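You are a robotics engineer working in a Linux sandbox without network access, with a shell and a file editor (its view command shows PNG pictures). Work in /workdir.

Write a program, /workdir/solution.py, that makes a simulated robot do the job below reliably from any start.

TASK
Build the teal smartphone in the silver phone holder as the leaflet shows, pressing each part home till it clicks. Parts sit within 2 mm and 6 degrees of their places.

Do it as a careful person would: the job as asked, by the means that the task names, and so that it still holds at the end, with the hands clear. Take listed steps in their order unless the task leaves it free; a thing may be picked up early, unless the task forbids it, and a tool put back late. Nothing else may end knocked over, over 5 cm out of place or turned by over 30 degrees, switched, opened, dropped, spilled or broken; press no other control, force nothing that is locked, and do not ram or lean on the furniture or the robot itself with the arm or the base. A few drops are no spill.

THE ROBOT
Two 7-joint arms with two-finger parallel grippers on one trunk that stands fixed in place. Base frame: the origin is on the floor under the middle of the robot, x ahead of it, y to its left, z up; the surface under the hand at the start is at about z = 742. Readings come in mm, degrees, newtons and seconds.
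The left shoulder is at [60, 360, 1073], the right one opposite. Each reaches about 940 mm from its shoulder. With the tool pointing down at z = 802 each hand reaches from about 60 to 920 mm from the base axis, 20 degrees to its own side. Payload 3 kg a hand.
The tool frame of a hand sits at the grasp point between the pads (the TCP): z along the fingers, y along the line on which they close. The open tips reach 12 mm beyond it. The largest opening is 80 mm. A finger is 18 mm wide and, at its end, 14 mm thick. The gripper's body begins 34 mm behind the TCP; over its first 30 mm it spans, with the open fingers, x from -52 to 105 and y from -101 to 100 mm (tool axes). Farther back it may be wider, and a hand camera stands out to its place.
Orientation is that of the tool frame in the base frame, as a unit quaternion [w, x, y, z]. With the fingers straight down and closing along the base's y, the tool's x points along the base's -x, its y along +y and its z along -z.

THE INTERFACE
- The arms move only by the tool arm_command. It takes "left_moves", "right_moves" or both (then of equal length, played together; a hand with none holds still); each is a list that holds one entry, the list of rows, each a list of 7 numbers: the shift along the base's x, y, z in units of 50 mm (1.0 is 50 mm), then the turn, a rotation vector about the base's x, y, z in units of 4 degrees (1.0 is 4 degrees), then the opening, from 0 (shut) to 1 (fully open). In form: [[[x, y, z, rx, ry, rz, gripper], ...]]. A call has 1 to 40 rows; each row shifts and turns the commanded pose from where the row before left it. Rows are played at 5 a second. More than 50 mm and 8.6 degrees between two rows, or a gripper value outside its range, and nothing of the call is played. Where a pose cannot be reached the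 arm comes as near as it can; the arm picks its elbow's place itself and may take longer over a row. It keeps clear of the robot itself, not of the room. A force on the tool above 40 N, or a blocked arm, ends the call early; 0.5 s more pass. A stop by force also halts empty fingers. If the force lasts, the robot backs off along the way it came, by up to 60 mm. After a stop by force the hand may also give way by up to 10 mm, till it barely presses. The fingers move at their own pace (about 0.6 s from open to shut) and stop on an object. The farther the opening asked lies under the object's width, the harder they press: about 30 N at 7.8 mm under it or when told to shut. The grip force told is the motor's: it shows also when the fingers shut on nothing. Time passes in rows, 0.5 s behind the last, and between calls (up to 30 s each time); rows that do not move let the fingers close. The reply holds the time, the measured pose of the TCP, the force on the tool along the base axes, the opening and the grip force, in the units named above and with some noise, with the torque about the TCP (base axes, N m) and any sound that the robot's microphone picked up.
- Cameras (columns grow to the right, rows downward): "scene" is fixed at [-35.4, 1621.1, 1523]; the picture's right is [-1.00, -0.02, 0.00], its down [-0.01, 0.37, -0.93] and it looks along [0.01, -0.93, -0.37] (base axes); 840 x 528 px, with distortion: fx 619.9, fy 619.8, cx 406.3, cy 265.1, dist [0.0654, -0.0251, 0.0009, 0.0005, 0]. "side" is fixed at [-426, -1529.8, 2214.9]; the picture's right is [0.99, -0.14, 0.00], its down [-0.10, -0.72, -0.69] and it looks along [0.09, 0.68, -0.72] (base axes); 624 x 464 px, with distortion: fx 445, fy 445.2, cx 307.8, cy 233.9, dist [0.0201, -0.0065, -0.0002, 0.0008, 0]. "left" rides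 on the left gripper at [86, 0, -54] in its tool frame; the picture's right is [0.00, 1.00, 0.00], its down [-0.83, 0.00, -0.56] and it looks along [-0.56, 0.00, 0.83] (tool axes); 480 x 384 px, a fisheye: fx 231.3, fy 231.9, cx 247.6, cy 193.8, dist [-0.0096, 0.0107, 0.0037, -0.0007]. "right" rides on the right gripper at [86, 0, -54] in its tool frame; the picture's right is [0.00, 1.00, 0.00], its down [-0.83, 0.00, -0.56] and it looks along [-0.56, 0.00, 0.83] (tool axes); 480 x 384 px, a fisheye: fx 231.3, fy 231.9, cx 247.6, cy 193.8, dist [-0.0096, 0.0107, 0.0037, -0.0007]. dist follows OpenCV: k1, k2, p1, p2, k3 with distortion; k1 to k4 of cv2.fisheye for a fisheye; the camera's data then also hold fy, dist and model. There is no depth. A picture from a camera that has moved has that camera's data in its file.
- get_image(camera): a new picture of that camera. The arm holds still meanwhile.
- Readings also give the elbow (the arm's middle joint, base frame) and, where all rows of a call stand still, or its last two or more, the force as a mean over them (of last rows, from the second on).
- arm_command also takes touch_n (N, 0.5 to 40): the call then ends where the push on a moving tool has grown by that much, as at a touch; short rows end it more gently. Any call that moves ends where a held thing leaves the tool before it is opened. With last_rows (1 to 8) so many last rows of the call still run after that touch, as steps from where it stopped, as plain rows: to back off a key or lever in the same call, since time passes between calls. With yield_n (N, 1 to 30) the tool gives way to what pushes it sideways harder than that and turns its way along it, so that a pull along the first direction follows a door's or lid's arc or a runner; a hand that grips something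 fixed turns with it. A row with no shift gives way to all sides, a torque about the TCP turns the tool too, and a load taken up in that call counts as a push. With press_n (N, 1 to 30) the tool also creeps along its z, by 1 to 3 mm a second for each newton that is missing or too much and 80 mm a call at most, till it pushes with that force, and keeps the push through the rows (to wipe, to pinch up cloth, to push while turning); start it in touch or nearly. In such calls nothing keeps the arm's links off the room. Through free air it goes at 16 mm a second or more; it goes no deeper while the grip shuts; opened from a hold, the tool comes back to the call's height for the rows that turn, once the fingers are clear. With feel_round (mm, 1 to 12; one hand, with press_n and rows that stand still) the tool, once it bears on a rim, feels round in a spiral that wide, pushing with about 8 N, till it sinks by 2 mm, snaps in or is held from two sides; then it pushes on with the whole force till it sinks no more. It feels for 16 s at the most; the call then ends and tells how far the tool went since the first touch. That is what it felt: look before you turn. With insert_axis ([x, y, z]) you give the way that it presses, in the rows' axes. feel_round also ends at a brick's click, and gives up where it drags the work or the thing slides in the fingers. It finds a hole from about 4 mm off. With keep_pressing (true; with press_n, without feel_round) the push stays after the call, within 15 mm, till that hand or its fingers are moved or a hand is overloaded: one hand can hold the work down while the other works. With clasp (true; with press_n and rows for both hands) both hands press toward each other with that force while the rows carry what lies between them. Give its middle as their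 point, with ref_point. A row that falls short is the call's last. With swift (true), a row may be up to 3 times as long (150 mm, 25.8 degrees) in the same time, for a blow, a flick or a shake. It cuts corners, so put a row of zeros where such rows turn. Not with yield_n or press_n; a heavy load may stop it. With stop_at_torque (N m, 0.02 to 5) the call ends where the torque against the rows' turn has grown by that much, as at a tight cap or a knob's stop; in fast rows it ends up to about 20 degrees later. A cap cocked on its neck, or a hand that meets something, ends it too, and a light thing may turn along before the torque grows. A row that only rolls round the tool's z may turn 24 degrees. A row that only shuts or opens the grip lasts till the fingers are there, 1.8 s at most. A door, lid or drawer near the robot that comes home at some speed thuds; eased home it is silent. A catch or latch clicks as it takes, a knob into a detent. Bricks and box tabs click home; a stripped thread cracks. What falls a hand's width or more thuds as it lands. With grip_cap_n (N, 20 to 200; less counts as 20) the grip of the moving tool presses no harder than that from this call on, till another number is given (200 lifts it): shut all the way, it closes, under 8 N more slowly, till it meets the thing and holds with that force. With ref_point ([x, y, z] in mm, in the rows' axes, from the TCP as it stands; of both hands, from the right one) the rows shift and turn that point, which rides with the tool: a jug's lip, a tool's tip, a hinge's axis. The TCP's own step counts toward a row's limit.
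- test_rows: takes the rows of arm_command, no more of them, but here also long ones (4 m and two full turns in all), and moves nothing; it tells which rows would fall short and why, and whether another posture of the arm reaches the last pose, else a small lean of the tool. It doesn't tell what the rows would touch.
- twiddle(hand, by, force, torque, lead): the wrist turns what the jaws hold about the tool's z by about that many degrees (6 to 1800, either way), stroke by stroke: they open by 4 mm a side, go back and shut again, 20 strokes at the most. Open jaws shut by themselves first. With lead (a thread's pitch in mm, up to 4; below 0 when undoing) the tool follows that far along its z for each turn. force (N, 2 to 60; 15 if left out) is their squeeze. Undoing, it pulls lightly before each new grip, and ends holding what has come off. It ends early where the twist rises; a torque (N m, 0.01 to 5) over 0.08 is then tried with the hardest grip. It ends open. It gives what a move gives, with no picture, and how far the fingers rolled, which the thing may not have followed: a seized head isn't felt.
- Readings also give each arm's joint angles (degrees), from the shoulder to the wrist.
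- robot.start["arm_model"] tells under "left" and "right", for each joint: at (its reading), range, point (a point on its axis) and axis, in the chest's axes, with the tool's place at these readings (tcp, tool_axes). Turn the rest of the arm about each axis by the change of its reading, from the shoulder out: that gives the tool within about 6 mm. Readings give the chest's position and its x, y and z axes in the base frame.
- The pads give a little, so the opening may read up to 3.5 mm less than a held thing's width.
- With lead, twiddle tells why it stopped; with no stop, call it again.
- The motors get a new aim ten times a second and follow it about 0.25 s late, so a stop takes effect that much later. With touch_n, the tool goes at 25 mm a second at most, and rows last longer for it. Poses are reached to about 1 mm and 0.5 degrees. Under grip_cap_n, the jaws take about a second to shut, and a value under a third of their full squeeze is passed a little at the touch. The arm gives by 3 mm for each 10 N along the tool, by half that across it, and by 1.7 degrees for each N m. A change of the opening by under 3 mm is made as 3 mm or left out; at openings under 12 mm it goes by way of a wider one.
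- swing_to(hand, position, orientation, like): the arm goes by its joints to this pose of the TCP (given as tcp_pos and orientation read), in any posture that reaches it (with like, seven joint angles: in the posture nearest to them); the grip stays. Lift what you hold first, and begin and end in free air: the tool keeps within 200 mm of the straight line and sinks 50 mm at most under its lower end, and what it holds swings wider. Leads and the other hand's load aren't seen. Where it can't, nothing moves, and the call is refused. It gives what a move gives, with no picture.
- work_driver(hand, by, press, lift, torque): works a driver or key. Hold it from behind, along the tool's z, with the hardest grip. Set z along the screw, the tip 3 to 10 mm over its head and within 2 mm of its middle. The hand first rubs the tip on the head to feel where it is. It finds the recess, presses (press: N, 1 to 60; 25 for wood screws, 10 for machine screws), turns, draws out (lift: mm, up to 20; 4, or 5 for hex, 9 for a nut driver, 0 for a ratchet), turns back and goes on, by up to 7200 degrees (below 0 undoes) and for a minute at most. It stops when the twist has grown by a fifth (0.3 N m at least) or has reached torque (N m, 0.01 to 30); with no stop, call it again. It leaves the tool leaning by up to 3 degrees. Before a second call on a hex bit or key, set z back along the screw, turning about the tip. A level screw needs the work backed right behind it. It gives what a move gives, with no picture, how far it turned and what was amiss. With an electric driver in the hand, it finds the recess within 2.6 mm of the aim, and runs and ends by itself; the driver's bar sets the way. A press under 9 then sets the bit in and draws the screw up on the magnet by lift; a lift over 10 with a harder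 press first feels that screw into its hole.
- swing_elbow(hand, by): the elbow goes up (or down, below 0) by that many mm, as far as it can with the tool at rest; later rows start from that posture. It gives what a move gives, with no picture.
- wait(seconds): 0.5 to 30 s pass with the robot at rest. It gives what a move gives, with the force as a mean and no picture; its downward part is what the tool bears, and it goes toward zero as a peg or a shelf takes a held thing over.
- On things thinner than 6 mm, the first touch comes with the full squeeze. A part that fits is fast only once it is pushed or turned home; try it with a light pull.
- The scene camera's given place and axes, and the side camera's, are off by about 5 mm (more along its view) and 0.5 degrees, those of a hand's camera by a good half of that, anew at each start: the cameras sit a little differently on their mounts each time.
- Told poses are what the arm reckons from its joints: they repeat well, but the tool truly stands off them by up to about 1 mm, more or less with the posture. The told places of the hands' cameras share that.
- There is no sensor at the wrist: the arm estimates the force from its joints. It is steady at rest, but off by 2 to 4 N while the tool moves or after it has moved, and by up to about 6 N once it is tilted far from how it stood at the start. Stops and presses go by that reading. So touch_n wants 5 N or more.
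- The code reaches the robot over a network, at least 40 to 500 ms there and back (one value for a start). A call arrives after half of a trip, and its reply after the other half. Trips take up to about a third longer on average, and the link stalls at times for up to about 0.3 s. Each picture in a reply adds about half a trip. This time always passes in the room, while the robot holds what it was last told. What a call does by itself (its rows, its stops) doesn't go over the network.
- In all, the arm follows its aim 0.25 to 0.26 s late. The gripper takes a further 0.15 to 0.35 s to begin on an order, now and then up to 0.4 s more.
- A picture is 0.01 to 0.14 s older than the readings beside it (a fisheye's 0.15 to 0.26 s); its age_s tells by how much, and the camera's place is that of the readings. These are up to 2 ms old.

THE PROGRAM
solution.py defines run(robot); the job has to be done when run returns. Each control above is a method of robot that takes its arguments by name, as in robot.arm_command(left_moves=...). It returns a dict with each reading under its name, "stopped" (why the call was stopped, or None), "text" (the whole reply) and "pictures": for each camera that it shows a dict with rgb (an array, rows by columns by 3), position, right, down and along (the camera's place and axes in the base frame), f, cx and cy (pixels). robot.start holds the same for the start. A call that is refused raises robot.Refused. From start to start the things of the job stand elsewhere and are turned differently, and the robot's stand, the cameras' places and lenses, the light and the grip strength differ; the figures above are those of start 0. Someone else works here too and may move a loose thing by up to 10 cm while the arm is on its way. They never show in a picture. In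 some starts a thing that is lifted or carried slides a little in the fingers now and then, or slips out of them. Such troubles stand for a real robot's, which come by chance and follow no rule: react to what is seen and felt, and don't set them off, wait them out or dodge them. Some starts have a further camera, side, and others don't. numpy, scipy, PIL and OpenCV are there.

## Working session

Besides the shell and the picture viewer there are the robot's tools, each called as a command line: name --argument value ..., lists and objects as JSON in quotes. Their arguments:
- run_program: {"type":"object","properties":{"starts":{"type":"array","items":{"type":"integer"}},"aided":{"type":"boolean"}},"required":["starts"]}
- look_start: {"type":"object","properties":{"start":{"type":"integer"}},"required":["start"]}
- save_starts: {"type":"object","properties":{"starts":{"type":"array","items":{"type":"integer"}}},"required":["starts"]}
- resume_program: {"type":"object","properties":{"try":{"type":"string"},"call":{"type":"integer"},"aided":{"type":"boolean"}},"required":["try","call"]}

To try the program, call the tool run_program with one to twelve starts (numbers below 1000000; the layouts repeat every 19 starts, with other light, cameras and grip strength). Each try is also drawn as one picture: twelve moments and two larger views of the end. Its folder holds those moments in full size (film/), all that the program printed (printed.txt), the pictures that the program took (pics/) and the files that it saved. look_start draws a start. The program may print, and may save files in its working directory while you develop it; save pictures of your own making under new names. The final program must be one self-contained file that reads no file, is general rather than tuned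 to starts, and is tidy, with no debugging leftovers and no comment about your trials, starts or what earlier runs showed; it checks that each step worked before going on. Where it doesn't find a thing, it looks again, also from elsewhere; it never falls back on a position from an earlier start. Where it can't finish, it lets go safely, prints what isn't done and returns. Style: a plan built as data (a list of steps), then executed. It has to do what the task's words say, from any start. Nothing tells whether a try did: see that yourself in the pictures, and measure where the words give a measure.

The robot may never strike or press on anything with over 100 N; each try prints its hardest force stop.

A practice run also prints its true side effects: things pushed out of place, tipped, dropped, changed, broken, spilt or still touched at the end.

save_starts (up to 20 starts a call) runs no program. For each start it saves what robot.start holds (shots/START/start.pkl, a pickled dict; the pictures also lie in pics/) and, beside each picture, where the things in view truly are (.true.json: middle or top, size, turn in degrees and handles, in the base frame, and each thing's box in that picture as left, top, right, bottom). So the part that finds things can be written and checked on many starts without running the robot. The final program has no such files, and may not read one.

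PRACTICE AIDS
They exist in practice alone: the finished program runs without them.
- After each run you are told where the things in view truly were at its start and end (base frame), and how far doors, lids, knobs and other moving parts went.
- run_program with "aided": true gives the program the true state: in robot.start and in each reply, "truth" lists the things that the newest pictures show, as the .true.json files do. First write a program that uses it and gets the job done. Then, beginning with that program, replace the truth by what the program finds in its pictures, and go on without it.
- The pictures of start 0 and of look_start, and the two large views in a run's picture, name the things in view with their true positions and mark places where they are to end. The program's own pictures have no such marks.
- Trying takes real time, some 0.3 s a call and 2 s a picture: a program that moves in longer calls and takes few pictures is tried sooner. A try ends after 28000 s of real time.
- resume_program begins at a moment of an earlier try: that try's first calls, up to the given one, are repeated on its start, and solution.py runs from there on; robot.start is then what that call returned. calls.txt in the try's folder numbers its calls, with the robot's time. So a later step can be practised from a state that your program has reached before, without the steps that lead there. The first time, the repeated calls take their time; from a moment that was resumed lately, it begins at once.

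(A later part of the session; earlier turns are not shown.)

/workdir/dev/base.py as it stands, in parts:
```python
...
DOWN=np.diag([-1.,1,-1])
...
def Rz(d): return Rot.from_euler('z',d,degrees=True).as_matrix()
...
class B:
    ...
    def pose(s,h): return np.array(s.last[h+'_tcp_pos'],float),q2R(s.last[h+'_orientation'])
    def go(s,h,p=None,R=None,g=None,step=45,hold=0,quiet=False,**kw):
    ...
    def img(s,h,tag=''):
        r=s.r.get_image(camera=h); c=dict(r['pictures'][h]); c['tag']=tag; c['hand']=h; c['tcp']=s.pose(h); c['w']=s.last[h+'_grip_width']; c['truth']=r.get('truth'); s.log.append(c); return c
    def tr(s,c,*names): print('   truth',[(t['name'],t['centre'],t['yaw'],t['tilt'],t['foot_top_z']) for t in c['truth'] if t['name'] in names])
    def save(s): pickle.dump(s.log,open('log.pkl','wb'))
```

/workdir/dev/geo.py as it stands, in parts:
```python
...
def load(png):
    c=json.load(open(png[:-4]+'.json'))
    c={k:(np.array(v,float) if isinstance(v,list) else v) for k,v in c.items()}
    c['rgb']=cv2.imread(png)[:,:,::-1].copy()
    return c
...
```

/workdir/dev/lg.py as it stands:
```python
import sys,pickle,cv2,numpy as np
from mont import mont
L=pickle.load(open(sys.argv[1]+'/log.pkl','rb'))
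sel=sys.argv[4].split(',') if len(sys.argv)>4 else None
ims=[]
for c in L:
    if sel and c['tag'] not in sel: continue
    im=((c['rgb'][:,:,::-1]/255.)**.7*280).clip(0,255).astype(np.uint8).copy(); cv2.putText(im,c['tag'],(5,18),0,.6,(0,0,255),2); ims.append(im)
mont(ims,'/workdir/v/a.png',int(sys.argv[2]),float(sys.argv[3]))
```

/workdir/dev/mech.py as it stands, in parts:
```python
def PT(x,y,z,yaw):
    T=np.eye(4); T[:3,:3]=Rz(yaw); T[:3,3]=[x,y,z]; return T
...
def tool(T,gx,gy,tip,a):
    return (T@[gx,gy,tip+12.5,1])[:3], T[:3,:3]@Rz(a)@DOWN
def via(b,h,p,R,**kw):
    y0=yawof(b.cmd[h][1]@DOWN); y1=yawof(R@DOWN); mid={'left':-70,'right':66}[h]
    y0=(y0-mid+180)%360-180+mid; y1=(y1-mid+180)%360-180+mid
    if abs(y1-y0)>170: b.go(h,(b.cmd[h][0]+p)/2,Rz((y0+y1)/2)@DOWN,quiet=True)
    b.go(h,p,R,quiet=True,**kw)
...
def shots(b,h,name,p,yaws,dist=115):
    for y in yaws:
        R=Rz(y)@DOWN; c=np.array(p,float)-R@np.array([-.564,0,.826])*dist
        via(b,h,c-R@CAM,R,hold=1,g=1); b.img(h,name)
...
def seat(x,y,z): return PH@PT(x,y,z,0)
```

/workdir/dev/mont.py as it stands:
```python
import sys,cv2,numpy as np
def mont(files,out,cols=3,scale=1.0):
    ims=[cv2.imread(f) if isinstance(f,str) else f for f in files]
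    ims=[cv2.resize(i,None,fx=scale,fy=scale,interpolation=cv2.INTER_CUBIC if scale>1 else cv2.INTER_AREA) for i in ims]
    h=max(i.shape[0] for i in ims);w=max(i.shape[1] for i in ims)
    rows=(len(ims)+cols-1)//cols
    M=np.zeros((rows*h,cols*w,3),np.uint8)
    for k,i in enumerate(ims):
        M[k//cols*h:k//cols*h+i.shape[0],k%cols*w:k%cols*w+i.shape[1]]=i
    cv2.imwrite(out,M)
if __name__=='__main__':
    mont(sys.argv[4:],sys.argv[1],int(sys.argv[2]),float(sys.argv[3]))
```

View /workdir/v/a.png

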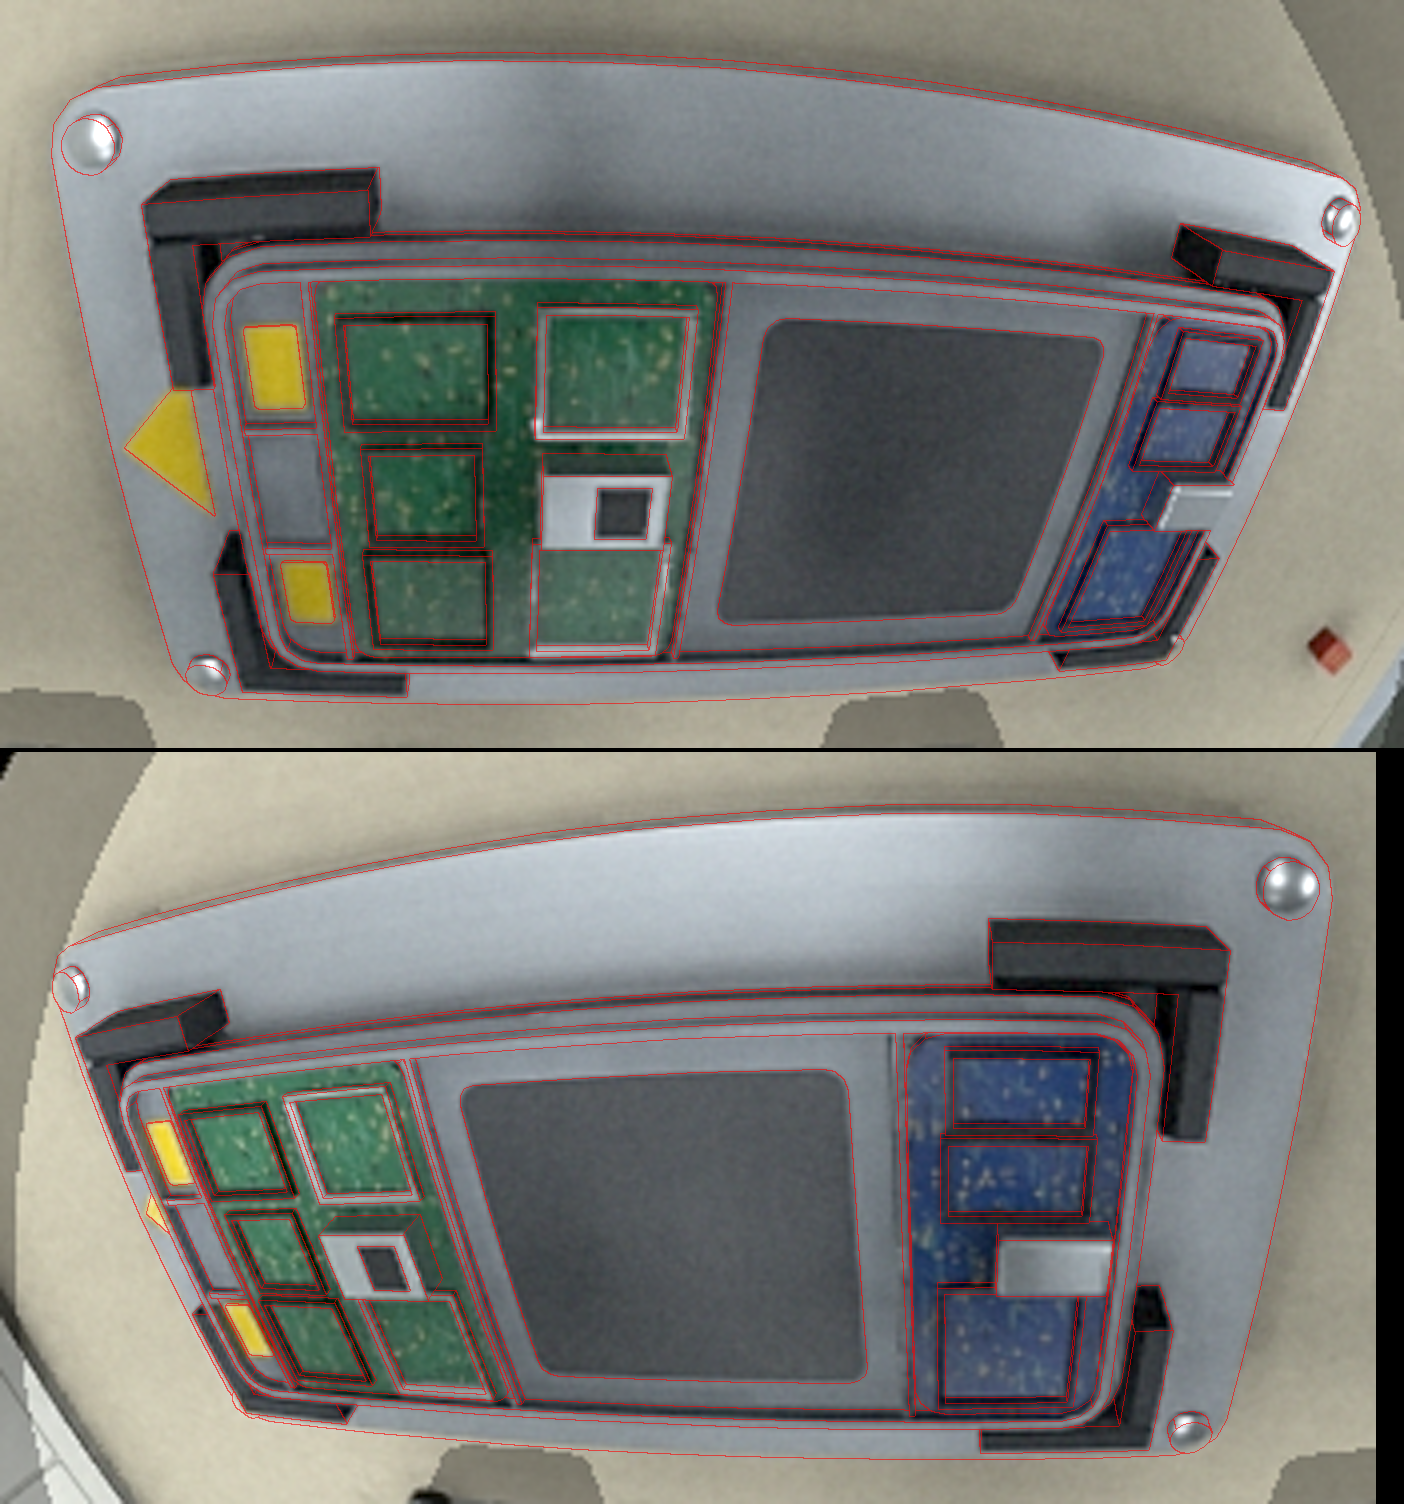

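```bash
cd /workdir/dev; cat >> mech.py <<'E'
def hover(b,h,p,R,tol=.15,step=15):
    q=p+b.off[h]
    for k in range(6):
        b.go(h,q,R,step=step,quiet=2); b.cmd[h]=(q,R); e=p-b.pose(h)[0]
        if abs(e[:2]).max()<=tol and abs(e[2])<.5: break
        q=q+e*.8
    b.off[h]=q-p; return q
def sink(b,h,p,R,fmax,dz=1.,n=30,stop=True):
    q=b.cmd[h][0].copy(); s=''; f0=b.last[h+'_force'][2]
    for k in range(n):
        F=b.last[h+'_force'][2]-f0
        if F<3: q[:2]+=.7*(p-b.pose(h)[0])[:2]
        q[2]-=dz if F<3 else 2
        b.go(h,q,R,quiet=2); b.cmd[h]=(q.copy(),R); F=b.last[h+'_force'][2]-f0
        if F>1.5 or 'heard' in b.last: s+=' %.1f/%.0f'%(b.pose(h)[0][2]-p[2],F)+(' '+b.last['heard'] if 'heard' in b.last else '')
        if F>fmax or (stop and 'heard' in b.last): break
    print('   ',s,(b.pose(h)[0]-p).round(1)[:2],b.last[h+'_force'][:2],b.last[h+'_grip_width'])
def rise(b,h,p,R,up=8,**kw):
    q=b.cmd[h][0].copy(); q[2]=p[2]+up+b.off[h][2]; b.go(h,q,R,step=4,quiet=2,**kw); b.cmd[h]=(q,R)
    if 'heard' in b.last: print('    rise:',b.last['heard'])
def pick2(b,h,T,gx,gy,tip,a,w,name,full):
    p,R=tool(T,gx,gy,tip+.5,a)
    via(b,h,p+[0,0,40],R,g=min(1,(w+8)/80)); c=b.img(h,name+'0')
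    t=[t for t in c['truth'] if t['name']==full]
    if t:
        t=min(t,key=lambda t:np.hypot(*(t['centre'][:2]-T[:2,3])))
        if np.hypot(*(t['centre'][:2]-T[:2,3]))>5:
            print('MOVED',t['centre'],t['yaw']); T=PT(*t['centre'][:2],T[2,3],t['yaw']); p,R=tool(T,gx,gy,tip+.5,a); via(b,h,p+[0,0,40],R)
    hover(b,h,p+[0,0,3],R); hover(b,h,p,R)
    b.go(h,g=0,hold=3,quiet=True); e=(b.pose(h)[0]-p).round(1)
    b.go(h,p+[0,0,50],R,step=15,quiet=True); b.img(h,name+'2'); print(name,'picked',e,b.last[h+'_grip_width'])
def insert(b,h,S,gx,gy,tip,a,w,name,full,top,fmax=6):
    p,R=tool(S,gx,gy,tip+.5,a)
    via(b,h,p+[0,0,40],R); hover(b,h,p+[0,0,4+(top>9)*8],R); b.img(h,name+'3'); sink(b,h,p,R,fmax); b.img(h,name+'4')
    b.go(h,g=min(1,(w+3)/80),hold=3,quiet=True); rise(b,h,p,R,14)
    p,R=tool(S,gx,gy,top+.5,a); b.go(h,g=0,hold=3,quiet=True); b.img(h,name+'5'); hover(b,h,p+[0,0,3.5],R,.4); sink(b,h,p,R,30)
    rise(b,h,p,R,40); c=b.img(h,name+'6'); b.tr(c,full)
def both2(b,h,T,S,gx,gy,tip,a,w,name,full,top):
    pick2(b,h,T,gx,gy,tip,a,w,name,full); insert(b,h,S,gx,gy,tip,a,w,name,full,top)
PH=PT(630.9,-79.0,756,-90)
E
cat > e10.py <<'E'
def run(robot):
    b=B(robot); h='left'; b.off={'left':np.zeros(3),'right':np.zeros(3)}
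    b.cmd[h]=(b.cmd[h][0],DOWN)
    b.go(h,[550,300,900],DOWN,quiet=True)
    h='right'; b.cmd[h]=(b.cmd[h][0],DOWN)
    b.go(h,[600,-150,850],DOWN,quiet=True)
    both2(b,h,PT(647.3,-241.4,742,135.6-180),seat(0,62.4,3.1),0,0,3.3,90,15,'ear','earpiece',6)
    both2(b,h,PT(669.2,-392.6,742,-178.6+180),seat(16,25.6,4.4),1,0,1.8,180,14,'radio','radio shield',4)
    both2(b,h,PT(515.4,-374.8,742,-106),seat(-15.6,25.6,4.4),-1,0,1.8,180,14,'proc','processor shield',4)
    both2(b,h,PT(555.1,-246.7,742,-16.3),seat(0,46.5,4.4),0,0,2.5,90,11,'wide','wide camera',6.2)
    both2(b,h,PT(758.5,-154,742,25.5),seat(-16,46.5,4.4),-2,0,4.4,180,13,'mcam','main camera',7) if 0 else None
    pick2(b,h,PT(609.9,-263,742,-68.2),0,0,3.5,180,14,'zoom','zoom camera')
    p,R=tool(seat(-16,46.5,4.4),0,0,4,180)
    p,R=tool(seat(16,46.5,4.4),0,0,4,90); via(b,h,p+[0,0,40],R); b.go(h,[500,-330,810],quiet=True); b.go(h,[500,-330,759],step=10,quiet=True); b.go(h,g=.4,hold=3,quiet=True); b.go(h,[500,-330,810],quiet=True)
    pick2(b,h,PT(467.4,-417,742,-17.9),0,0,3.3,180,15,'spk','loudspeaker')
    p0,R=tool(seat(-14.4,-54.7,4.4),0,0,3.8,180); via(b,h,p0+[0,0,40],R)
    for d in ((2.4,0),(1.6,0),(-1.6,0),(0,-1.6),(0,1.6),(-1,0),(1,0),(0,1),(0,-1),(0,0)):
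        p=p0+[*d,0]; print(d); hover(b,h,p+[0,0,4],R); sink(b,h,p,R,21); b.img(h,'t'); rise(b,h,p,R,6)
    b.save()
E
cd ..; cat dev/base.py dev/mech.py dev/e10.py > solution.py
```

```text
(no output)
```

resume_program --try "runs/009_start0" --call 87 --aided true

```text
start 0: the program ran to its end; ended at 574 s after 421 calls; force stops 0; side effects: sp port is still touched; sp speaker is still touched; picture: runs/011_start0/film.png
truly, at the start (base frame, mm): phone frame middle [537.0, 46.0, 745.0], turned -97.0 degrees; main board middle [718.0, 179.0, 756.0], turned -106.0 degrees; charging board middle [566.0, 235.0, 745.0], turned 33.0 degrees; processor shield middle [515.0, -375.0, 744.0], turned -106.0 degrees; radio shield middle [669.0, -393.0, 744.0], turned -179.0 degrees; earpiece middle [647.0, -242.0, 745.0], turned 136.0 degrees; main camera middle [757.0, -155.0, 745.0], turned 26.0 degrees; wide camera middle [555.0, -247.0, 745.0], turned -16.0 degrees; zoom camera middle [609.0, -263.0, 745.0], turned -68.0 degrees; loudspeaker middle [467.0, -417.0, 745.0], turned -18.0 degrees; vibration unit middle [531.0, -307.0, 744.0], turned -51.0 degrees; headphone port middle [477.0, -24.0, 745.0], turned 63.0 degrees; slim battery middle [743.0, 265.0, 756.0], turned -106.0 degrees; back cover middle [508.0, 150.0, 748.0], turned -100.0 degrees; lens cap middle [511.0, -189.0, 744.0], turned -142.0 degrees; lens cap middle [556.0, -383.0, 744.0], turned 98.0 degrees
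truly, at the end (base frame, mm): phone frame middle [630.0, -79.0, 766.0], turned -90.0 degrees; main board middle [667.0, -79.0, 769.0], turned -90.0 degrees; charging board middle [576.0, -79.0, 770.0], turned -91.0 degrees; processor shield middle [656.0, -63.0, 770.0], turned -89.0 degrees; radio shield middle [656.0, -95.0, 770.0], turned 88.0 degrees; earpiece middle [693.0, -79.0, 770.0], turned 88.0 degrees; main camera middle [757.0, -155.0, 745.0], turned 26.0 degrees; wide camera middle [677.0, -79.0, 770.0], turned -90.0 degrees; zoom camera middle [499.0, -329.0, 745.0], turned -180.0 degrees; loudspeaker middle [576.0, -64.0, 771.0], turned -90.0 degrees; headphone port middle [477.0, -24.0, 745.0], turned 63.0 degrees; slim battery middle [743.0, 265.0, 756.0], turned -106.0 degrees; back cover middle [508.0, 150.0, 748.0], turned -100.0 degrees; lens cap middle [511.0, -189.0, 744.0], turned -142.0 degrees; lens cap middle [688.0, -3.0, 744.0], turned 85.0 degrees; fingerprint reader middle [652.0, -357.0, 744.0], turned -26.0 degrees
ear picked [ 0.   0.8 -0.3] 14.0
     1.0/3 0.9/6 [ 0.3 -0.1] [1.2, -2.5] 14.0
     1.2/3 1.1/6 -0.1/8 -0.6/10 -1.8/12 -2.9/11 -3.1/16 -3.3/18 -3.4/22 -3.4/26 -3.5/31 [3.6 0.1] [-3.9, -4.7] 0.0
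   truth [('earpiece', [693.0, -79.0, 763.0], 91.0, 0, [760.0, 766.0])]
radio picked [0.3 0.2 0.1] 13.0
     0.9/2 0.8/5 0.7/9 [ 0.7 -0.5] [-2.7, -5.6] 13.0
     1.1/2 1.3/4 1.1/8 1.1/10 0.7/14 0.0/18 snap [0.4 0. ] [-4.5, -4.8] 0.0
   truth [('radio shield', [655.0, -95.0, 763.0], 89.0, 0, [761.0, 765.0])]
proc picked [ 0.9 -0.1 -0.3] 13.0
     0.8/3 0.7/4 0.6/8 [0.5 0.2] [0.6, -2.0] 13.0
     1.3/2 1.2/4 1.0/8 0.9/12 0.7/15 0.6/18 -0.3/21 snap [-0.3  0.2] [-9.3, -3.5] 0.0
   truth [('processor shield', [656.0, -64.0, 763.0], -89.0, 0, [761.0, 765.0])]
wide picked [0.9 0.5 0.3] 10.1
     1.7/3 1.7/4 1.6/8 [ 0.3 -0.1] [2.4, -1.7] 10.1
     1.0/2 0.9/5 0.8/8 0.6/10 0.4/14 -0.6/16 snap [0.5 0.1] [-3.0, -4.6] 0.0
   truth [('wide camera', [676.0, -79.0, 764.0], -90.0, 0, [761.0, 767.0])]
zoom picked [-0.5 -0.2  0.2] 13.0
spk picked [ 0.2 -0.2 -0.4] 14.0
(2.4, 0)
     1.3/2 1.3/3 1.2/7 1.0/12 0.6/15 -0.1/17 -0.6/22 [0.5 0.4] [-6.3, -5.5] 14.0
(1.6, 0)
     0.2/3 0.0/5 -0.2/7 -0.5/12 -0.6/16 -1.8/20 snap [-0.7  0.1] [-12.8, -6.3] 14.0
(-1.6, 0)
     0.7/3 -1.3/4 -1.5/8 -1.6/13 -1.8/18 -1.8/20 -2.1/24 [ 1.1 -0.2] [-2.6, -4.1] 14.0
(0, -1.6)
     -1.2/2 -1.3/3 -1.5/8 -1.6/13 -1.7/15 -1.7/19 -1.8/23 [0.2 0.8] [-7.1, -1.0] 14.0
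(0, 1.6)
     1.4/4 0.8/8 0.6/10 0.0/14 -1.7/17 -2.0/19 -2.1/23 [ 0.3 -1.8] [-4.4, -9.8] 14.0
(-1, 0)
     -1.8/4 -1.9/8 -2.0/12 -2.1/17 -2.2/21 [0.6 0. ] [-3.5, -8.0] 14.0
(1, 0)
     0.1/2 -0.1/4 -2.0/5 -2.1/9 -2.2/13 -2.3/18 -2.3/22 [ 0.  -0.2] [-6.8, -7.7] 14.0
(0, 1)
     0.5/2 0.2/2 -0.1/5 -0.4/10 -0.7/12 -1.1/18 -2.2/20 -2.3/24 [ 0.3 -1.2] [-6.5, -10.7] 14.0
(0, -1)
     -2.1/2 -2.1/5 -2.2/9 -2.3/14 -2.4/18 -2.5/23 [0.  0.5] [-5.8, -2.5] 14.0
(0, 0)
     -1.9/3 -1.9/6 -2.0/10 -2.1/15 -2.2/19 -2.3/24 [ 0.1 -0.1] [-8.1, -6.2] 14.0
```

```bash
cd /workdir/dev; python - <<'E'
s=open('mech.py').read()
s=s.replace("""def both2(""","""def ear(b,h):
    S=seat(0,62.4,3.1); p,R=tool(S,0,0,3.8,90)
    via(b,h,p+[0,0,40],R); hover(b,h,p+[0,0,4],R); sink(b,h,p,R,4)
    b.go(h,g=18/80,hold=3,quiet=True); rise(b,h,p,R,14)
    p,R=tool(S,0,0,6.5,90); b.go(h,g=0,hold=3,quiet=True); hover(b,h,p+[0,0,3.5],R,.4); sink(b,h,p,R,9); b.img(h,'tip1'); rise(b,h,p,R,14); b.img(h,'tip2')
    p,R=tool(S,0,-18.2,6.5,180); b.go(h,g=22/80,hold=3,quiet=True); hover(b,h,p+[0,0,3.5],R,.4); b.img(h,'tip3'); sink(b,h,p,R,9); b.img(h,'tip4'); sink(b,h,p,R,24); b.img(h,'tip5'); rise(b,h,p,R,40); b.tr(b.img(h,'tip6'),'earpiece','phone frame')
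def both2(""")
open('mech.py','w').write(s)
E
cat > e11.py <<'E'
def run(robot):
    b=B(robot); h='left'; b.off={'left':np.zeros(3),'right':np.zeros(3)}
    b.cmd[h]=(b.cmd[h][0],DOWN)
    b.go(h,[550,300,900],DOWN,quiet=True)
    h='right'; b.cmd[h]=(b.cmd[h][0],DOWN)
    b.go(h,[600,-150,850],DOWN,quiet=True)
    pick2(b,h,PT(647.3,-241.4,742,135.6-180),0,0,3.3,90,15,'ear','earpiece'); ear(b,h)
    both2(b,h,PT(669.2,-392.6,742,-178.6+180),seat(16,25.6,4.4),1,0,1.8,180,14,'radio','radio shield',4)
    both2(b,h,PT(515.4,-374.8,742,-106),seat(-15.6,25.6,4.4),-1,0,1.8,180,14,'proc','processor shield',4)
    both2(b,h,PT(555.1,-246.7,742,-16.3),seat(0,46.5,4.4),0,0,2.5,90,11,'wide','wide camera',6.2)
    both2(b,h,PT(758,-154.3,742,25.5-180),seat(-16,46.5,4.4),-2,0,4.4,180,13,'mcam','main camera',7)
    both2(b,h,PT(609.9,-263,742,-68.2),seat(16,46.5,4.4),2,0,4.4,180,14,'zoom','zoom camera',7)
    both2(b,h,PT(467.4,-417,742,-17.9),seat(-14.4,-54.7,4.4),-1,0,2.5,180,15,'spk','loudspeaker',6)
    both2(b,h,PT(531.3,-306,742,-50.6),seat(9.65,-54.7,4.4),4.5,0,2,180,14,'vib','vibration unit',5)
    both2(b,h,PT(477.3,-23.6,742,63.3-180),seat(20.1,-54.7,4.4),4,0,2.3,180,13,'port','headphone port',5.5)
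    shots(b,h,'top2',(670,-80,762),(0,45,90,135),110); shots(b,h,'bot2',(585,-80,762),(135,90,45,0),110)
    via(b,h,np.array([500,-400,900.]),DOWN); h='left'; PH[:2,3]=630.3,-79.6
    b.go(h,[600,200,850],quiet=True)
    both2(b,h,PT(743.5,265.8,753,-106.3),seat(0,-14.1,3.1),0,0,3,90,52,'bat','slim battery',6)
    shots(b,h,'bat7',(630,-80,762),(0,-45,-90),120)
    both2(b,h,PT(508.7,151,742,-100.2),seat(0,0,2.5),0,0,3.5,90,60,'cov','back cover',10)
    shots(b,h,'cov7',(660,-80,768),(0,-45,-90),120)
    b.save()
E
cd ..; cat dev/base.py dev/mech.py dev/e11.py > solution.py
```

```text
(no output)
```

resume_program --try "runs/009_start0" --call 87 --aided true

```text
start 0: the program ran to its end; ended at 759 s after 575 calls; force stops 0; side effects: none; picture: runs/012_start0/film.png
truly, at the start (base frame, mm): phone frame middle [537.0, 46.0, 745.0], turned -97.0 degrees; main board middle [718.0, 179.0, 756.0], turned -106.0 degrees; charging board middle [566.0, 235.0, 745.0], turned 33.0 degrees; processor shield middle [515.0, -375.0, 744.0], turned -106.0 degrees; radio shield middle [669.0, -393.0, 744.0], turned -179.0 degrees; earpiece middle [647.0, -242.0, 745.0], turned 136.0 degrees; main camera middle [757.0, -155.0, 745.0], turned 26.0 degrees; wide camera middle [555.0, -247.0, 745.0], turned -16.0 degrees; zoom camera middle [609.0, -263.0, 745.0], turned -68.0 degrees; loudspeaker middle [467.0, -417.0, 745.0], turned -18.0 degrees; vibration unit middle [531.0, -307.0, 744.0], turned -51.0 degrees; headphone port middle [477.0, -24.0, 745.0], turned 63.0 degrees; slim battery middle [743.0, 265.0, 756.0], turned -106.0 degrees; back cover middle [508.0, 150.0, 748.0], turned -100.0 degrees; lens cap middle [511.0, -189.0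, 744.0], turned -142.0 degrees; lens cap middle [556.0, -383.0, 744.0], turned 98.0 degrees
truly, at the end (base frame, mm): phone frame middle [630.0, -80.0, 759.0], turned -90.0 degrees; charging board middle [576.0, -80.0, 762.0], turned -90.0 degrees; main camera middle [677.0, -64.0, 764.0], turned 89.0 degrees; wide camera middle [677.0, -80.0, 764.0], turned -90.0 degrees; zoom camera middle [677.0, -96.0, 764.0], turned -90.0 degrees; back cover middle [630.0, -80.0, 765.0], turned -90.0 degrees; lens cap middle [511.0, -189.0, 744.0], turned -142.0 degrees; lens cap middle [556.0, -383.0, 744.0], turned 98.0 degrees; lens cap middle [688.0, -3.0, 744.0], turned 85.0 degrees; fingerprint reader middle [652.0, -357.0, 744.0], turned -26.0 degrees; leaflet middle [897.0, -112.0, 875.0], turned -90.0 degrees; board rest middle [718.0, 179.0, 747.0], turned -106.0 degrees
9.0], -90.0, 0, [756.0, 762.0]), ('earpiece', [692.0, -80.0, 762.0], 91.0, 0, [759.0, 765.0])]
radio picked [ 0.5 -0.2  0. ] 13.0
     2.0/2 1.3/2 0.9/3 0.8/5 0.8/9 [ 0.4 -0.5] [-1.3, -5.5] 13.0
     1.4/2 1.2/5 1.1/8 0.7/12 0.6/14 -0.2/18 snap [-0.6  0.4] [-7.2, -1.8] 0.0
   truth [('radio shield', [656.0, -95.0, 763.0], 90.0, 0, [761.0, 765.0])]
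proc picked [-0.2 -0.3 -0.7] 13.0
     0.7/2 0.7/3 0.5/7 [0.  0.3] [0.8, -1.7] 13.0
     1.3/2 1.2/4 1.0/8 0.9/10 0.8/14 -0.2/15 snap [0.  0.2] [-3.4, -0.4] 0.0
   truth [('processor shield', [656.0, -65.0, 763.0], -90.0, 0, [761.0, 765.0])]
wide picked [-0.3 -0.1  0.6] 10.1
     2.1/3 2.0/7 [ 0.7 -0. ] [1.9, -0.8] 10.1
     1.0/2 0.9/4 0.8/8 0.5/12 -0.4/14 snap [0.7 0.2] [-2.5, -2.8] 0.0
   truth [('wide camera', [677.0, -79.0, 764.0], -90.0, 0, [761.0, 767.0])]
mcam picked [ 0.1 -0.4  0.2] 11.9
     1.3/3 1.2/6 1.3/9 [0.7 0.2] [0.5, 0.7] 11.9
     0.7/2 0.6/4 0.6/8 0.6/10 0.4/14 -0.7/16 snap [-0.2  0.4] [-5.6, -2.5] 0.0
   truth [('main camera', [677.0, -63.0, 764.0], 89.0, 0, [761.0, 767.0])]
zoom picked [-0.1 -0.1  0.1] 13.0
     1.5/4 1.3/7 [0.2 0.3] [-0.4, -0.2] 13.0
     0.8/2 0.7/5 0.5/8 0.4/12 -0.8/15 snap [ 0.1 -0.2] [-5.1, -4.5] 0.0
   truth [('zoom camera', [677.0, -95.0, 764.0], -90.0, 0, [761.0, 767.0])]
spk picked [ 0.2 -0.1  0. ] 14.0
     1.5/2 1.4/5 1.2/6 [0.1 0.1] [1.7, -0.7] 14.0
     1.1/2 1.1/3 1.0/5 0.7/8 0.5/12 -0.4/15 snap [ 0.4 -0.1] [0.0, -1.1] 0.0
   truth [('loudspeaker', [575.0, -65.0, 764.0], -90.0, 0, [761.0, 767.0])]
vib picked [ 0.   0.2 -0.1] 13.0
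     1.2/3 1.1/5 0.9/10 [0.3 0.1] [-0.9, -1.5] 13.0
     1.0/2 0.9/3 0.7/7 0.5/12 -0.7/14 snap [-0.2 -0. ] [-1.5, -3.7] 0.0
   truth [('vibration unit', [576.0, -89.0, 763.0], -91.0, 0, [761.0, 766.0])]
port picked [ 0.4  0.3 -0.1] 11.9
     0.9/2 0.8/5 0.6/10 [0.2 0.2] [-1.8, -1.9] 11.9
     1.0/2 0.8/5 0.7/7 0.5/12 -0.8/15 snap [-0.1 -0.1] [-3.8, -3.5] 0.0
   truth [('headphone port', [576.0, -100.0, 763.0], 90.0, 0, [761.0, 766.0])]
bat picked [-0.1 -0.5 -0.2] 51.1
     1.1/2 1.0/4 0.9/7 [ 0.4 -0.8] [1.3, -0.3] 51.1
     1.2/2 0.9/3 0.8/7 0.7/11 0.7/14 0.5/18 -0.3/21 snap [ 0.7 -0.4] [-6.7, 6.0] 0.0
   truth [('slim battery', [617.0, -80.0, 762.0], -90.0, 0, [759.0, 765.0])]
cov picked [-0.1  0.2 -0.3] 59.4
     6.9/2 4.7/2 1.9/2 1.8/5 1.7/9 [ 0.2 -0.3] [-3.1, 0.0] 59.4
     3.5/2 3.5/3 3.4/5 3.3/8 3.2/12 3.0/15 2.7/18 2.0/21 snap [-0.2 -0.8] [-9.5, 3.3] 0.0
   truth [('back cover', [630.0, -80.0, 765.0], -90.0, 0, [759.0, 771.0])]
```

```bash
cd /workdir; head -22 runs/012*/printed.txt | cut -c1-200; cd dev; python lg.py ../runs/012_start0 4 0.8 tip1,tip2,tip4,tip5,bat2,bat4,bat6,cov2,cov3,cov4,cov6,mcam0
```

```text
ear picked [ 0.1 -0.4  0. ] 14.0
     1.2/3 1.1/4 1.0/8 [0.4 0.2] [0.0, -2.0] 14.0
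     1.0/2 0.9/4 0.7/7 0.2/10 [1.3 0.1] [0.4, -1.3] 0.0
     1.2/3 0.9/7 0.6/8 0.5/12 [0.6 0.3] [-1.6, -2.1] 22.0
     0.4/2 0.3/3 0.2/7 0.1/11 -0.1/16 -0.2/20 -0.2/22 -0.3/25 [0.7 0.1] [-10.1, -5.9] 22.0
    rise: snap
   truth [('phone frame', [630.0, -80.0, 759.0], -90.0, 0, [756.0, 762.0]), ('earpiece', [692.0, -80.0, 762.0], 91.0, 0, [759.0, 765.0])]
radio picked [ 0.5 -0.2  0. ] 13.0
     2.0/2 1.3/2 0.9/3 0.8/5 0.8/9 [ 0.4 -0.5] [-1.3, -5.5] 13.0
     1.4/2 1.2/5 1.1/8 0.7/12 0.6/14 -0.2/18 snap [-0.6  0.4] [-7.2, -1.8] 0.0
   truth [('radio shield', [656.0, -95.0, 763.0], 90.0, 0, [761.0, 765.0])]
proc picked [-0.2 -0.3 -0.7] 13.0
     0.7/2 0.7/3 0.5/7 [0.  0.3] [0.8, -1.7] 13.0
     1.3/2 1.2/4 1.0/8 0.9/10 0.8/14 -0.2/15 snap [0.  0.2] [-3.4, -0.4] 0.0
   truth [('processor shield', [656.0, -65.0, 763.0], -90.0, 0, [761.0, 765.0])]
wide picked [-0.3 -0.1  0.6] 10.1
     2.1/3 2.0/7 [ 0.7 -0. ] [1.9, -0.8] 10.1
     1.0/2 0.9/4 0.8/8 0.5/12 -0.4/14 snap [0.7 0.2] [-2.5, -2.8] 0.0
   truth [('wide camera', [677.0, -79.0, 764.0], -90.0, 0, [761.0, 767.0])]
mcam picked [ 0.1 -0.4  0.2] 11.9
     1.3/3 1.2/6 1.3/9 [0.7 0.2] [0.5, 0.7] 11.9
     0.7/2 0.6/4 0.6/8 0.6/10 0.4/14 -0.7/16 snap [-0.2  0.4] [-5.6, -2.5] 0.0
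```

View /workdir/v/a.png

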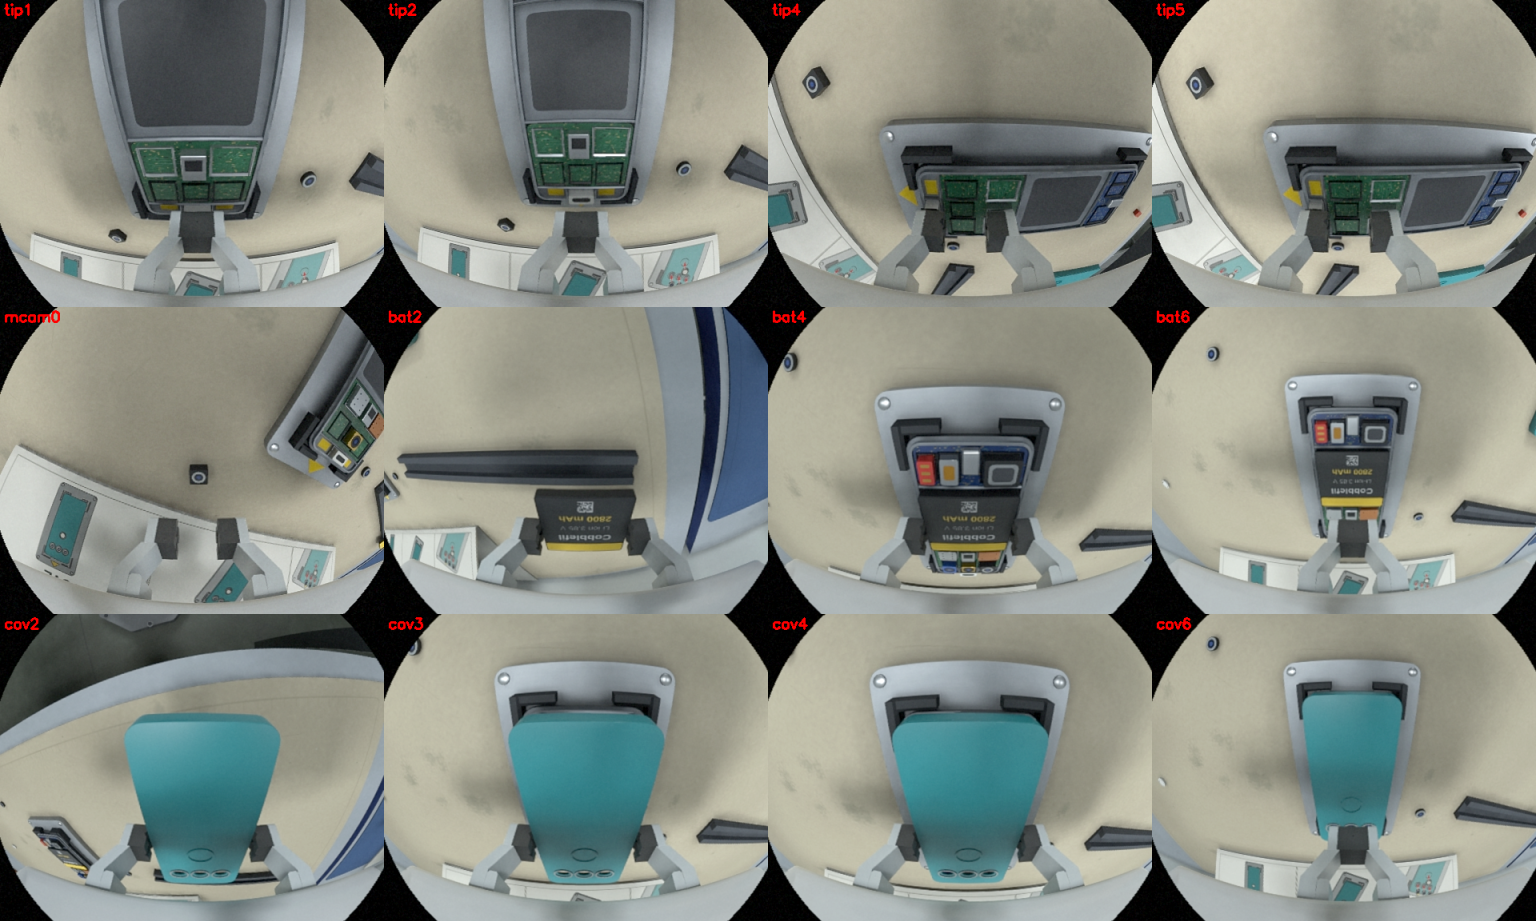

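```bash
cd /workdir/dev; cat > e12.py <<'E'
def run(robot):
    b=B(robot); T={}
    def note(c):
        for t in c['truth']:
            k=t['name']
            if k=='lens cap':
                k=next((n for n in T if n.startswith('lens') and np.hypot(*(np.array(T[n]['centre'])-t['centre'])[:2])<5),'lens cap%d'%sum(n.startswith('lens') for n in T))
            T[k]=t
    def room(p,yaw):
        if 'leaflet' not in T: return 100 if p[0]<560 else -1
        l=T['leaflet']; a=np.radians(l['yaw']+90); n=np.array([np.cos(a),np.sin(a),0])
        P=np.array([[x,y,-34] for x in(-52,105) for y in(-101,100)]+[[x,y,12] for x in(-9,9) for y in(-54,54)])@(Rz(yaw)@DOWN).T+p
        foot=np.array(l['centre'])@n-86
        return (foot+(P[:,2]-742)*.62-P@n).min()
    park={'left':[400,480,950],'right':[400,-480,950]}
    for h in park: b.go(h,park[h],DOWN,1,quiet=2)
    for h,ys in(('right',(-520,-310,-100)),('left',(320,110))):
        for i,x in enumerate((380,540,700)):
            for y in ys[::(-1)**i]:
                p=np.array([x,y,900.])
                while room(p,0)<25: p[0]-=10
                b.go(h,p,DOWN,quiet=2); note(b.img(h,'survey'))
        b.go(h,park[h],DOWN,quiet=2)
    for h in park:
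        s=1 if h=='left' else -1
        for k in sorted(T,key=lambda k:T[k]['centre'][1]):
            t=T[k]; p=np.array(t['centre'])+[0,0,57 if t['size'][0]<20 else 72]
            if k in('leaflet','board rest') or (p[1]>0)!=(h=='left') or max(t['size'])>150 or np.hypot(p[0]-60,p[1]-360*s)>770: continue
            n=0
            for yaw in (0,-75*s,-40*s,25*s):
                if n<2 and room(p,yaw)>15 and room(b.cmd[h][0],yaw)>10:
                    b.go(h,p,Rz(yaw)@DOWN,quiet=2); c=b.img(h,k); n+=1
            b.go(h,p+[0,0,10],DOWN,quiet=2)
        b.go(h,b.cmd[h][0]+[-30,0,60],DOWN,quiet=2); b.go(h,park[h],DOWN,quiet=2)
    b.log[0]['start']={k:v for k,v in robot.start.items() if k not in('text',)}; b.log[0]['all']=T
    b.save()
E
cd ..; cat dev/base.py dev/e12.py > solution.py
```

```text
(no output)
```

run_program --starts '[2,14]' --aided true

```text
start 2: the program ran to its end; ended at 95 s after 67 calls; force stops 0; side effects: none; picture: runs/013_start2/film.png
truly, at the start (base frame, mm): phone frame middle [580.0, 172.0, 745.0], turned 120.0 degrees; main board middle [737.0, 28.0, 756.0], turned -87.0 degrees; charging board middle [511.0, -103.0, 745.0], turned 4.0 degrees; processor shield middle [540.0, -463.0, 744.0], turned 56.0 degrees; earpiece middle [493.0, 2.0, 745.0], turned -83.0 degrees; main camera middle [522.0, -171.0, 745.0], turned 63.0 degrees; wide camera middle [588.0, -471.0, 745.0], turned 24.0 degrees; zoom camera middle [708.0, -314.0, 745.0], turned 48.0 degrees; loudspeaker middle [536.0, -353.0, 745.0], turned -179.0 degrees; vibration unit middle [589.0, -60.0, 744.0], turned -1.0 degrees; headphone port middle [604.0, -598.0, 745.0], turned -41.0 degrees; slim battery middle [733.0, 118.0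, 756.0], turned -87.0 degrees; back cover middle [618.0, 33.0, 748.0], turned 82.0 degrees; lens cap middle [481.0, -423.0, 743.0], turned 23.0 degrees; lens cap middle [561.0, -530.0, 744.0], turned 84.0 degrees; fingerprint reader middle [587.0, -357.0, 744.0], turned -129.0 degrees
truly, at the end (base frame, mm): phone frame middle [580.0, 172.0, 745.0], turned 120.0 degrees; main board middle [737.0, 28.0, 756.0], turned -87.0 degrees; charging board middle [511.0, -103.0, 745.0], turned 4.0 degrees; processor shield middle [540.0, -463.0, 744.0], turned 56.0 degrees; earpiece middle [493.0, 2.0, 745.0], turned -83.0 degrees; main camera middle [522.0, -171.0, 745.0], turned 63.0 degrees; wide camera middle [588.0, -471.0, 745.0], turned 24.0 degrees; loudspeaker middle [536.0, -353.0, 745.0], turned -179.0 degrees; vibration unit middle [589.0, -60.0, 744.0], turned -1.0 degrees; slim battery middle [733.0, 118.0, 756.0], turned -87.0 degrees; back cover middle [618.0, 33.0, 748.0], turned 82.0 degrees; lens cap middle [481.0, -423.0, 743.0], turned 23.0 degrees; fingerprint reader middle [587.0, -357.0, 744.0], turned -129.0 degrees; cleaning caddy middle [535.0, 465.0, 757.0], turned -90.0 degrees; swab tube middle [717.0, 435.0, 784.0], turned -90.0 degrees; dust brush middle [715.0, 375.0, 793.0], turned -90.0 degrees

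start 14: the program ran to its end; ended at 91 s after 67 calls; force stops 0; side effects: none; picture: runs/013_start14/film.png
truly, at the start (base frame, mm): phone frame middle [443.0, 339.0, 745.0], turned -92.0 degrees; main board middle [604.0, 230.0, 756.0], turned -105.0 degrees; charging board middle [431.0, -76.0, 750.0], turned -29.0 degrees; processor shield middle [581.0, -301.0, 744.0], turned 39.0 degrees; radio shield middle [381.0, -121.0, 744.0], turned 69.0 degrees; earpiece middle [546.0, -159.0, 745.0], turned -157.0 degrees; main camera middle [571.0, -121.0, 745.0], turned -31.0 degrees; wide camera middle [482.0, -274.0, 745.0], turned -49.0 degrees; zoom camera middle [649.0, 53.0, 745.0], turned -22.0 degrees; loudspeaker middle [613.0, -133.0, 745.0], turned 47.0 degrees; vibration unit middle [347.0, -363.0, 744.0], turned 63.0 degrees; headphone port middle [606.0, -247.0, 745.0], turned -55.0 degrees; slim battery middle [627.0, 317.0, 756.0], turned -105.0 degrees; back cover middle [423.0, 70.0, 748.0], turned 119.0 degrees; lens cap middle [504.0, -143.0, 744.0], turned 34.0 degrees; lens cap middle [413.0, -169.0, 744.0], turned 106.0 degrees
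truly, at the end (base frame, mm): phone frame middle [443.0, 339.0, 745.0], turned -92.0 degrees; main board middle [604.0, 230.0, 756.0], turned -105.0 degrees; charging board middle [431.0, -76.0, 750.0], turned -29.0 degrees; processor shield middle [581.0, -301.0, 744.0], turned 39.0 degrees; radio shield middle [381.0, -121.0, 744.0], turned 69.0 degrees; earpiece middle [546.0, -159.0, 745.0], turned -157.0 degrees; main camera middle [571.0, -121.0, 745.0], turned -31.0 degrees; wide camera middle [482.0, -274.0, 745.0], turned -49.0 degrees; zoom camera middle [649.0, 53.0, 745.0], turned -22.0 degrees; loudspeaker middle [613.0, -133.0, 745.0], turned 47.0 degrees; vibration unit middle [347.0, -363.0, 744.0], turned 63.0 degrees; headphone port middle [606.0, -247.0, 745.0], turned -55.0 degrees; slim battery middle [627.0, 317.0, 756.0], turned -105.0 degrees; back cover middle [423.0, 70.0, 748.0], turned 119.0 degrees; lens cap middle [504.0, -143.0, 744.0], turned 34.0 degrees; lens cap middle [647.0, -56.0, 744.0], turned -61.0 degrees
```

```bash
cd /workdir; ls runs; cd dev; python lg.py $(ls -d ../runs/*_start14) 5 0.66 survey
```

```text
002_start0
003_start0
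004_start0
005_start0
006_start0
007_start0
008_start0
009_start0
010_start0
011_start0
012_start0
013_start14
013_start2
```

View /workdir/v/a.png

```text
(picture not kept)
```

```bash
cd /workdir; python - <<'E'
import json,glob,pickle
ALL={}
for s in range(19):
    T=[]
    for f in glob.glob(f'/workdir/shots/{s}/pics/*.true.json'):
        d=json.load(open(f)); d=d if isinstance(d,list) else d.get('things',d)
        for t in d:
            if not any(u['name']==t['name'] and u['centre']==t['centre'] for u in T): T.append(t)
    ALL[s]=T
    g=lambda n:[(t['centre'][:2],t['yaw']) for t in T if t['name']==n]
    print(s,len(T),g('leaflet'),g('board rest'),[ (t['name'],t['centre'][:2],t['foot_top_z'][1]) for t in T if t['foot_top_z'][1]>800 and t['name']!='leaflet' and abs(t['centre'][1])<520 and 0<t['centre'][0]<900][:3])
pickle.dump(ALL,open('dev/truth.pkl','wb'))
print([t for T in ALL.values() for t in T if t['name']=='leaflet'][0])
E
```

```text
0 16 [] [] []
1 16 [] [] []
2 16 [] [] []
3 16 [] [] []
4 16 [] [] []
5 16 [] [] []
6 16 [] [] []
7 16 [] [] []
8 16 [] [] []
9 14 [] [([763.0, 223.0], -104.0)] []
10 16 [] [] []
11 16 [] [] []
12 16 [] [] []
13 16 [] [] []
14 16 [] [] []
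15 16 [] [] []
16 16 [] [] []
17 16 [] [([688.0, 171.0], -88.0)] []
18 16 [] [] []Traceback (most recent call last):
  File "<stdin>", line 13, in <module>
IndexError: list index out of range
```

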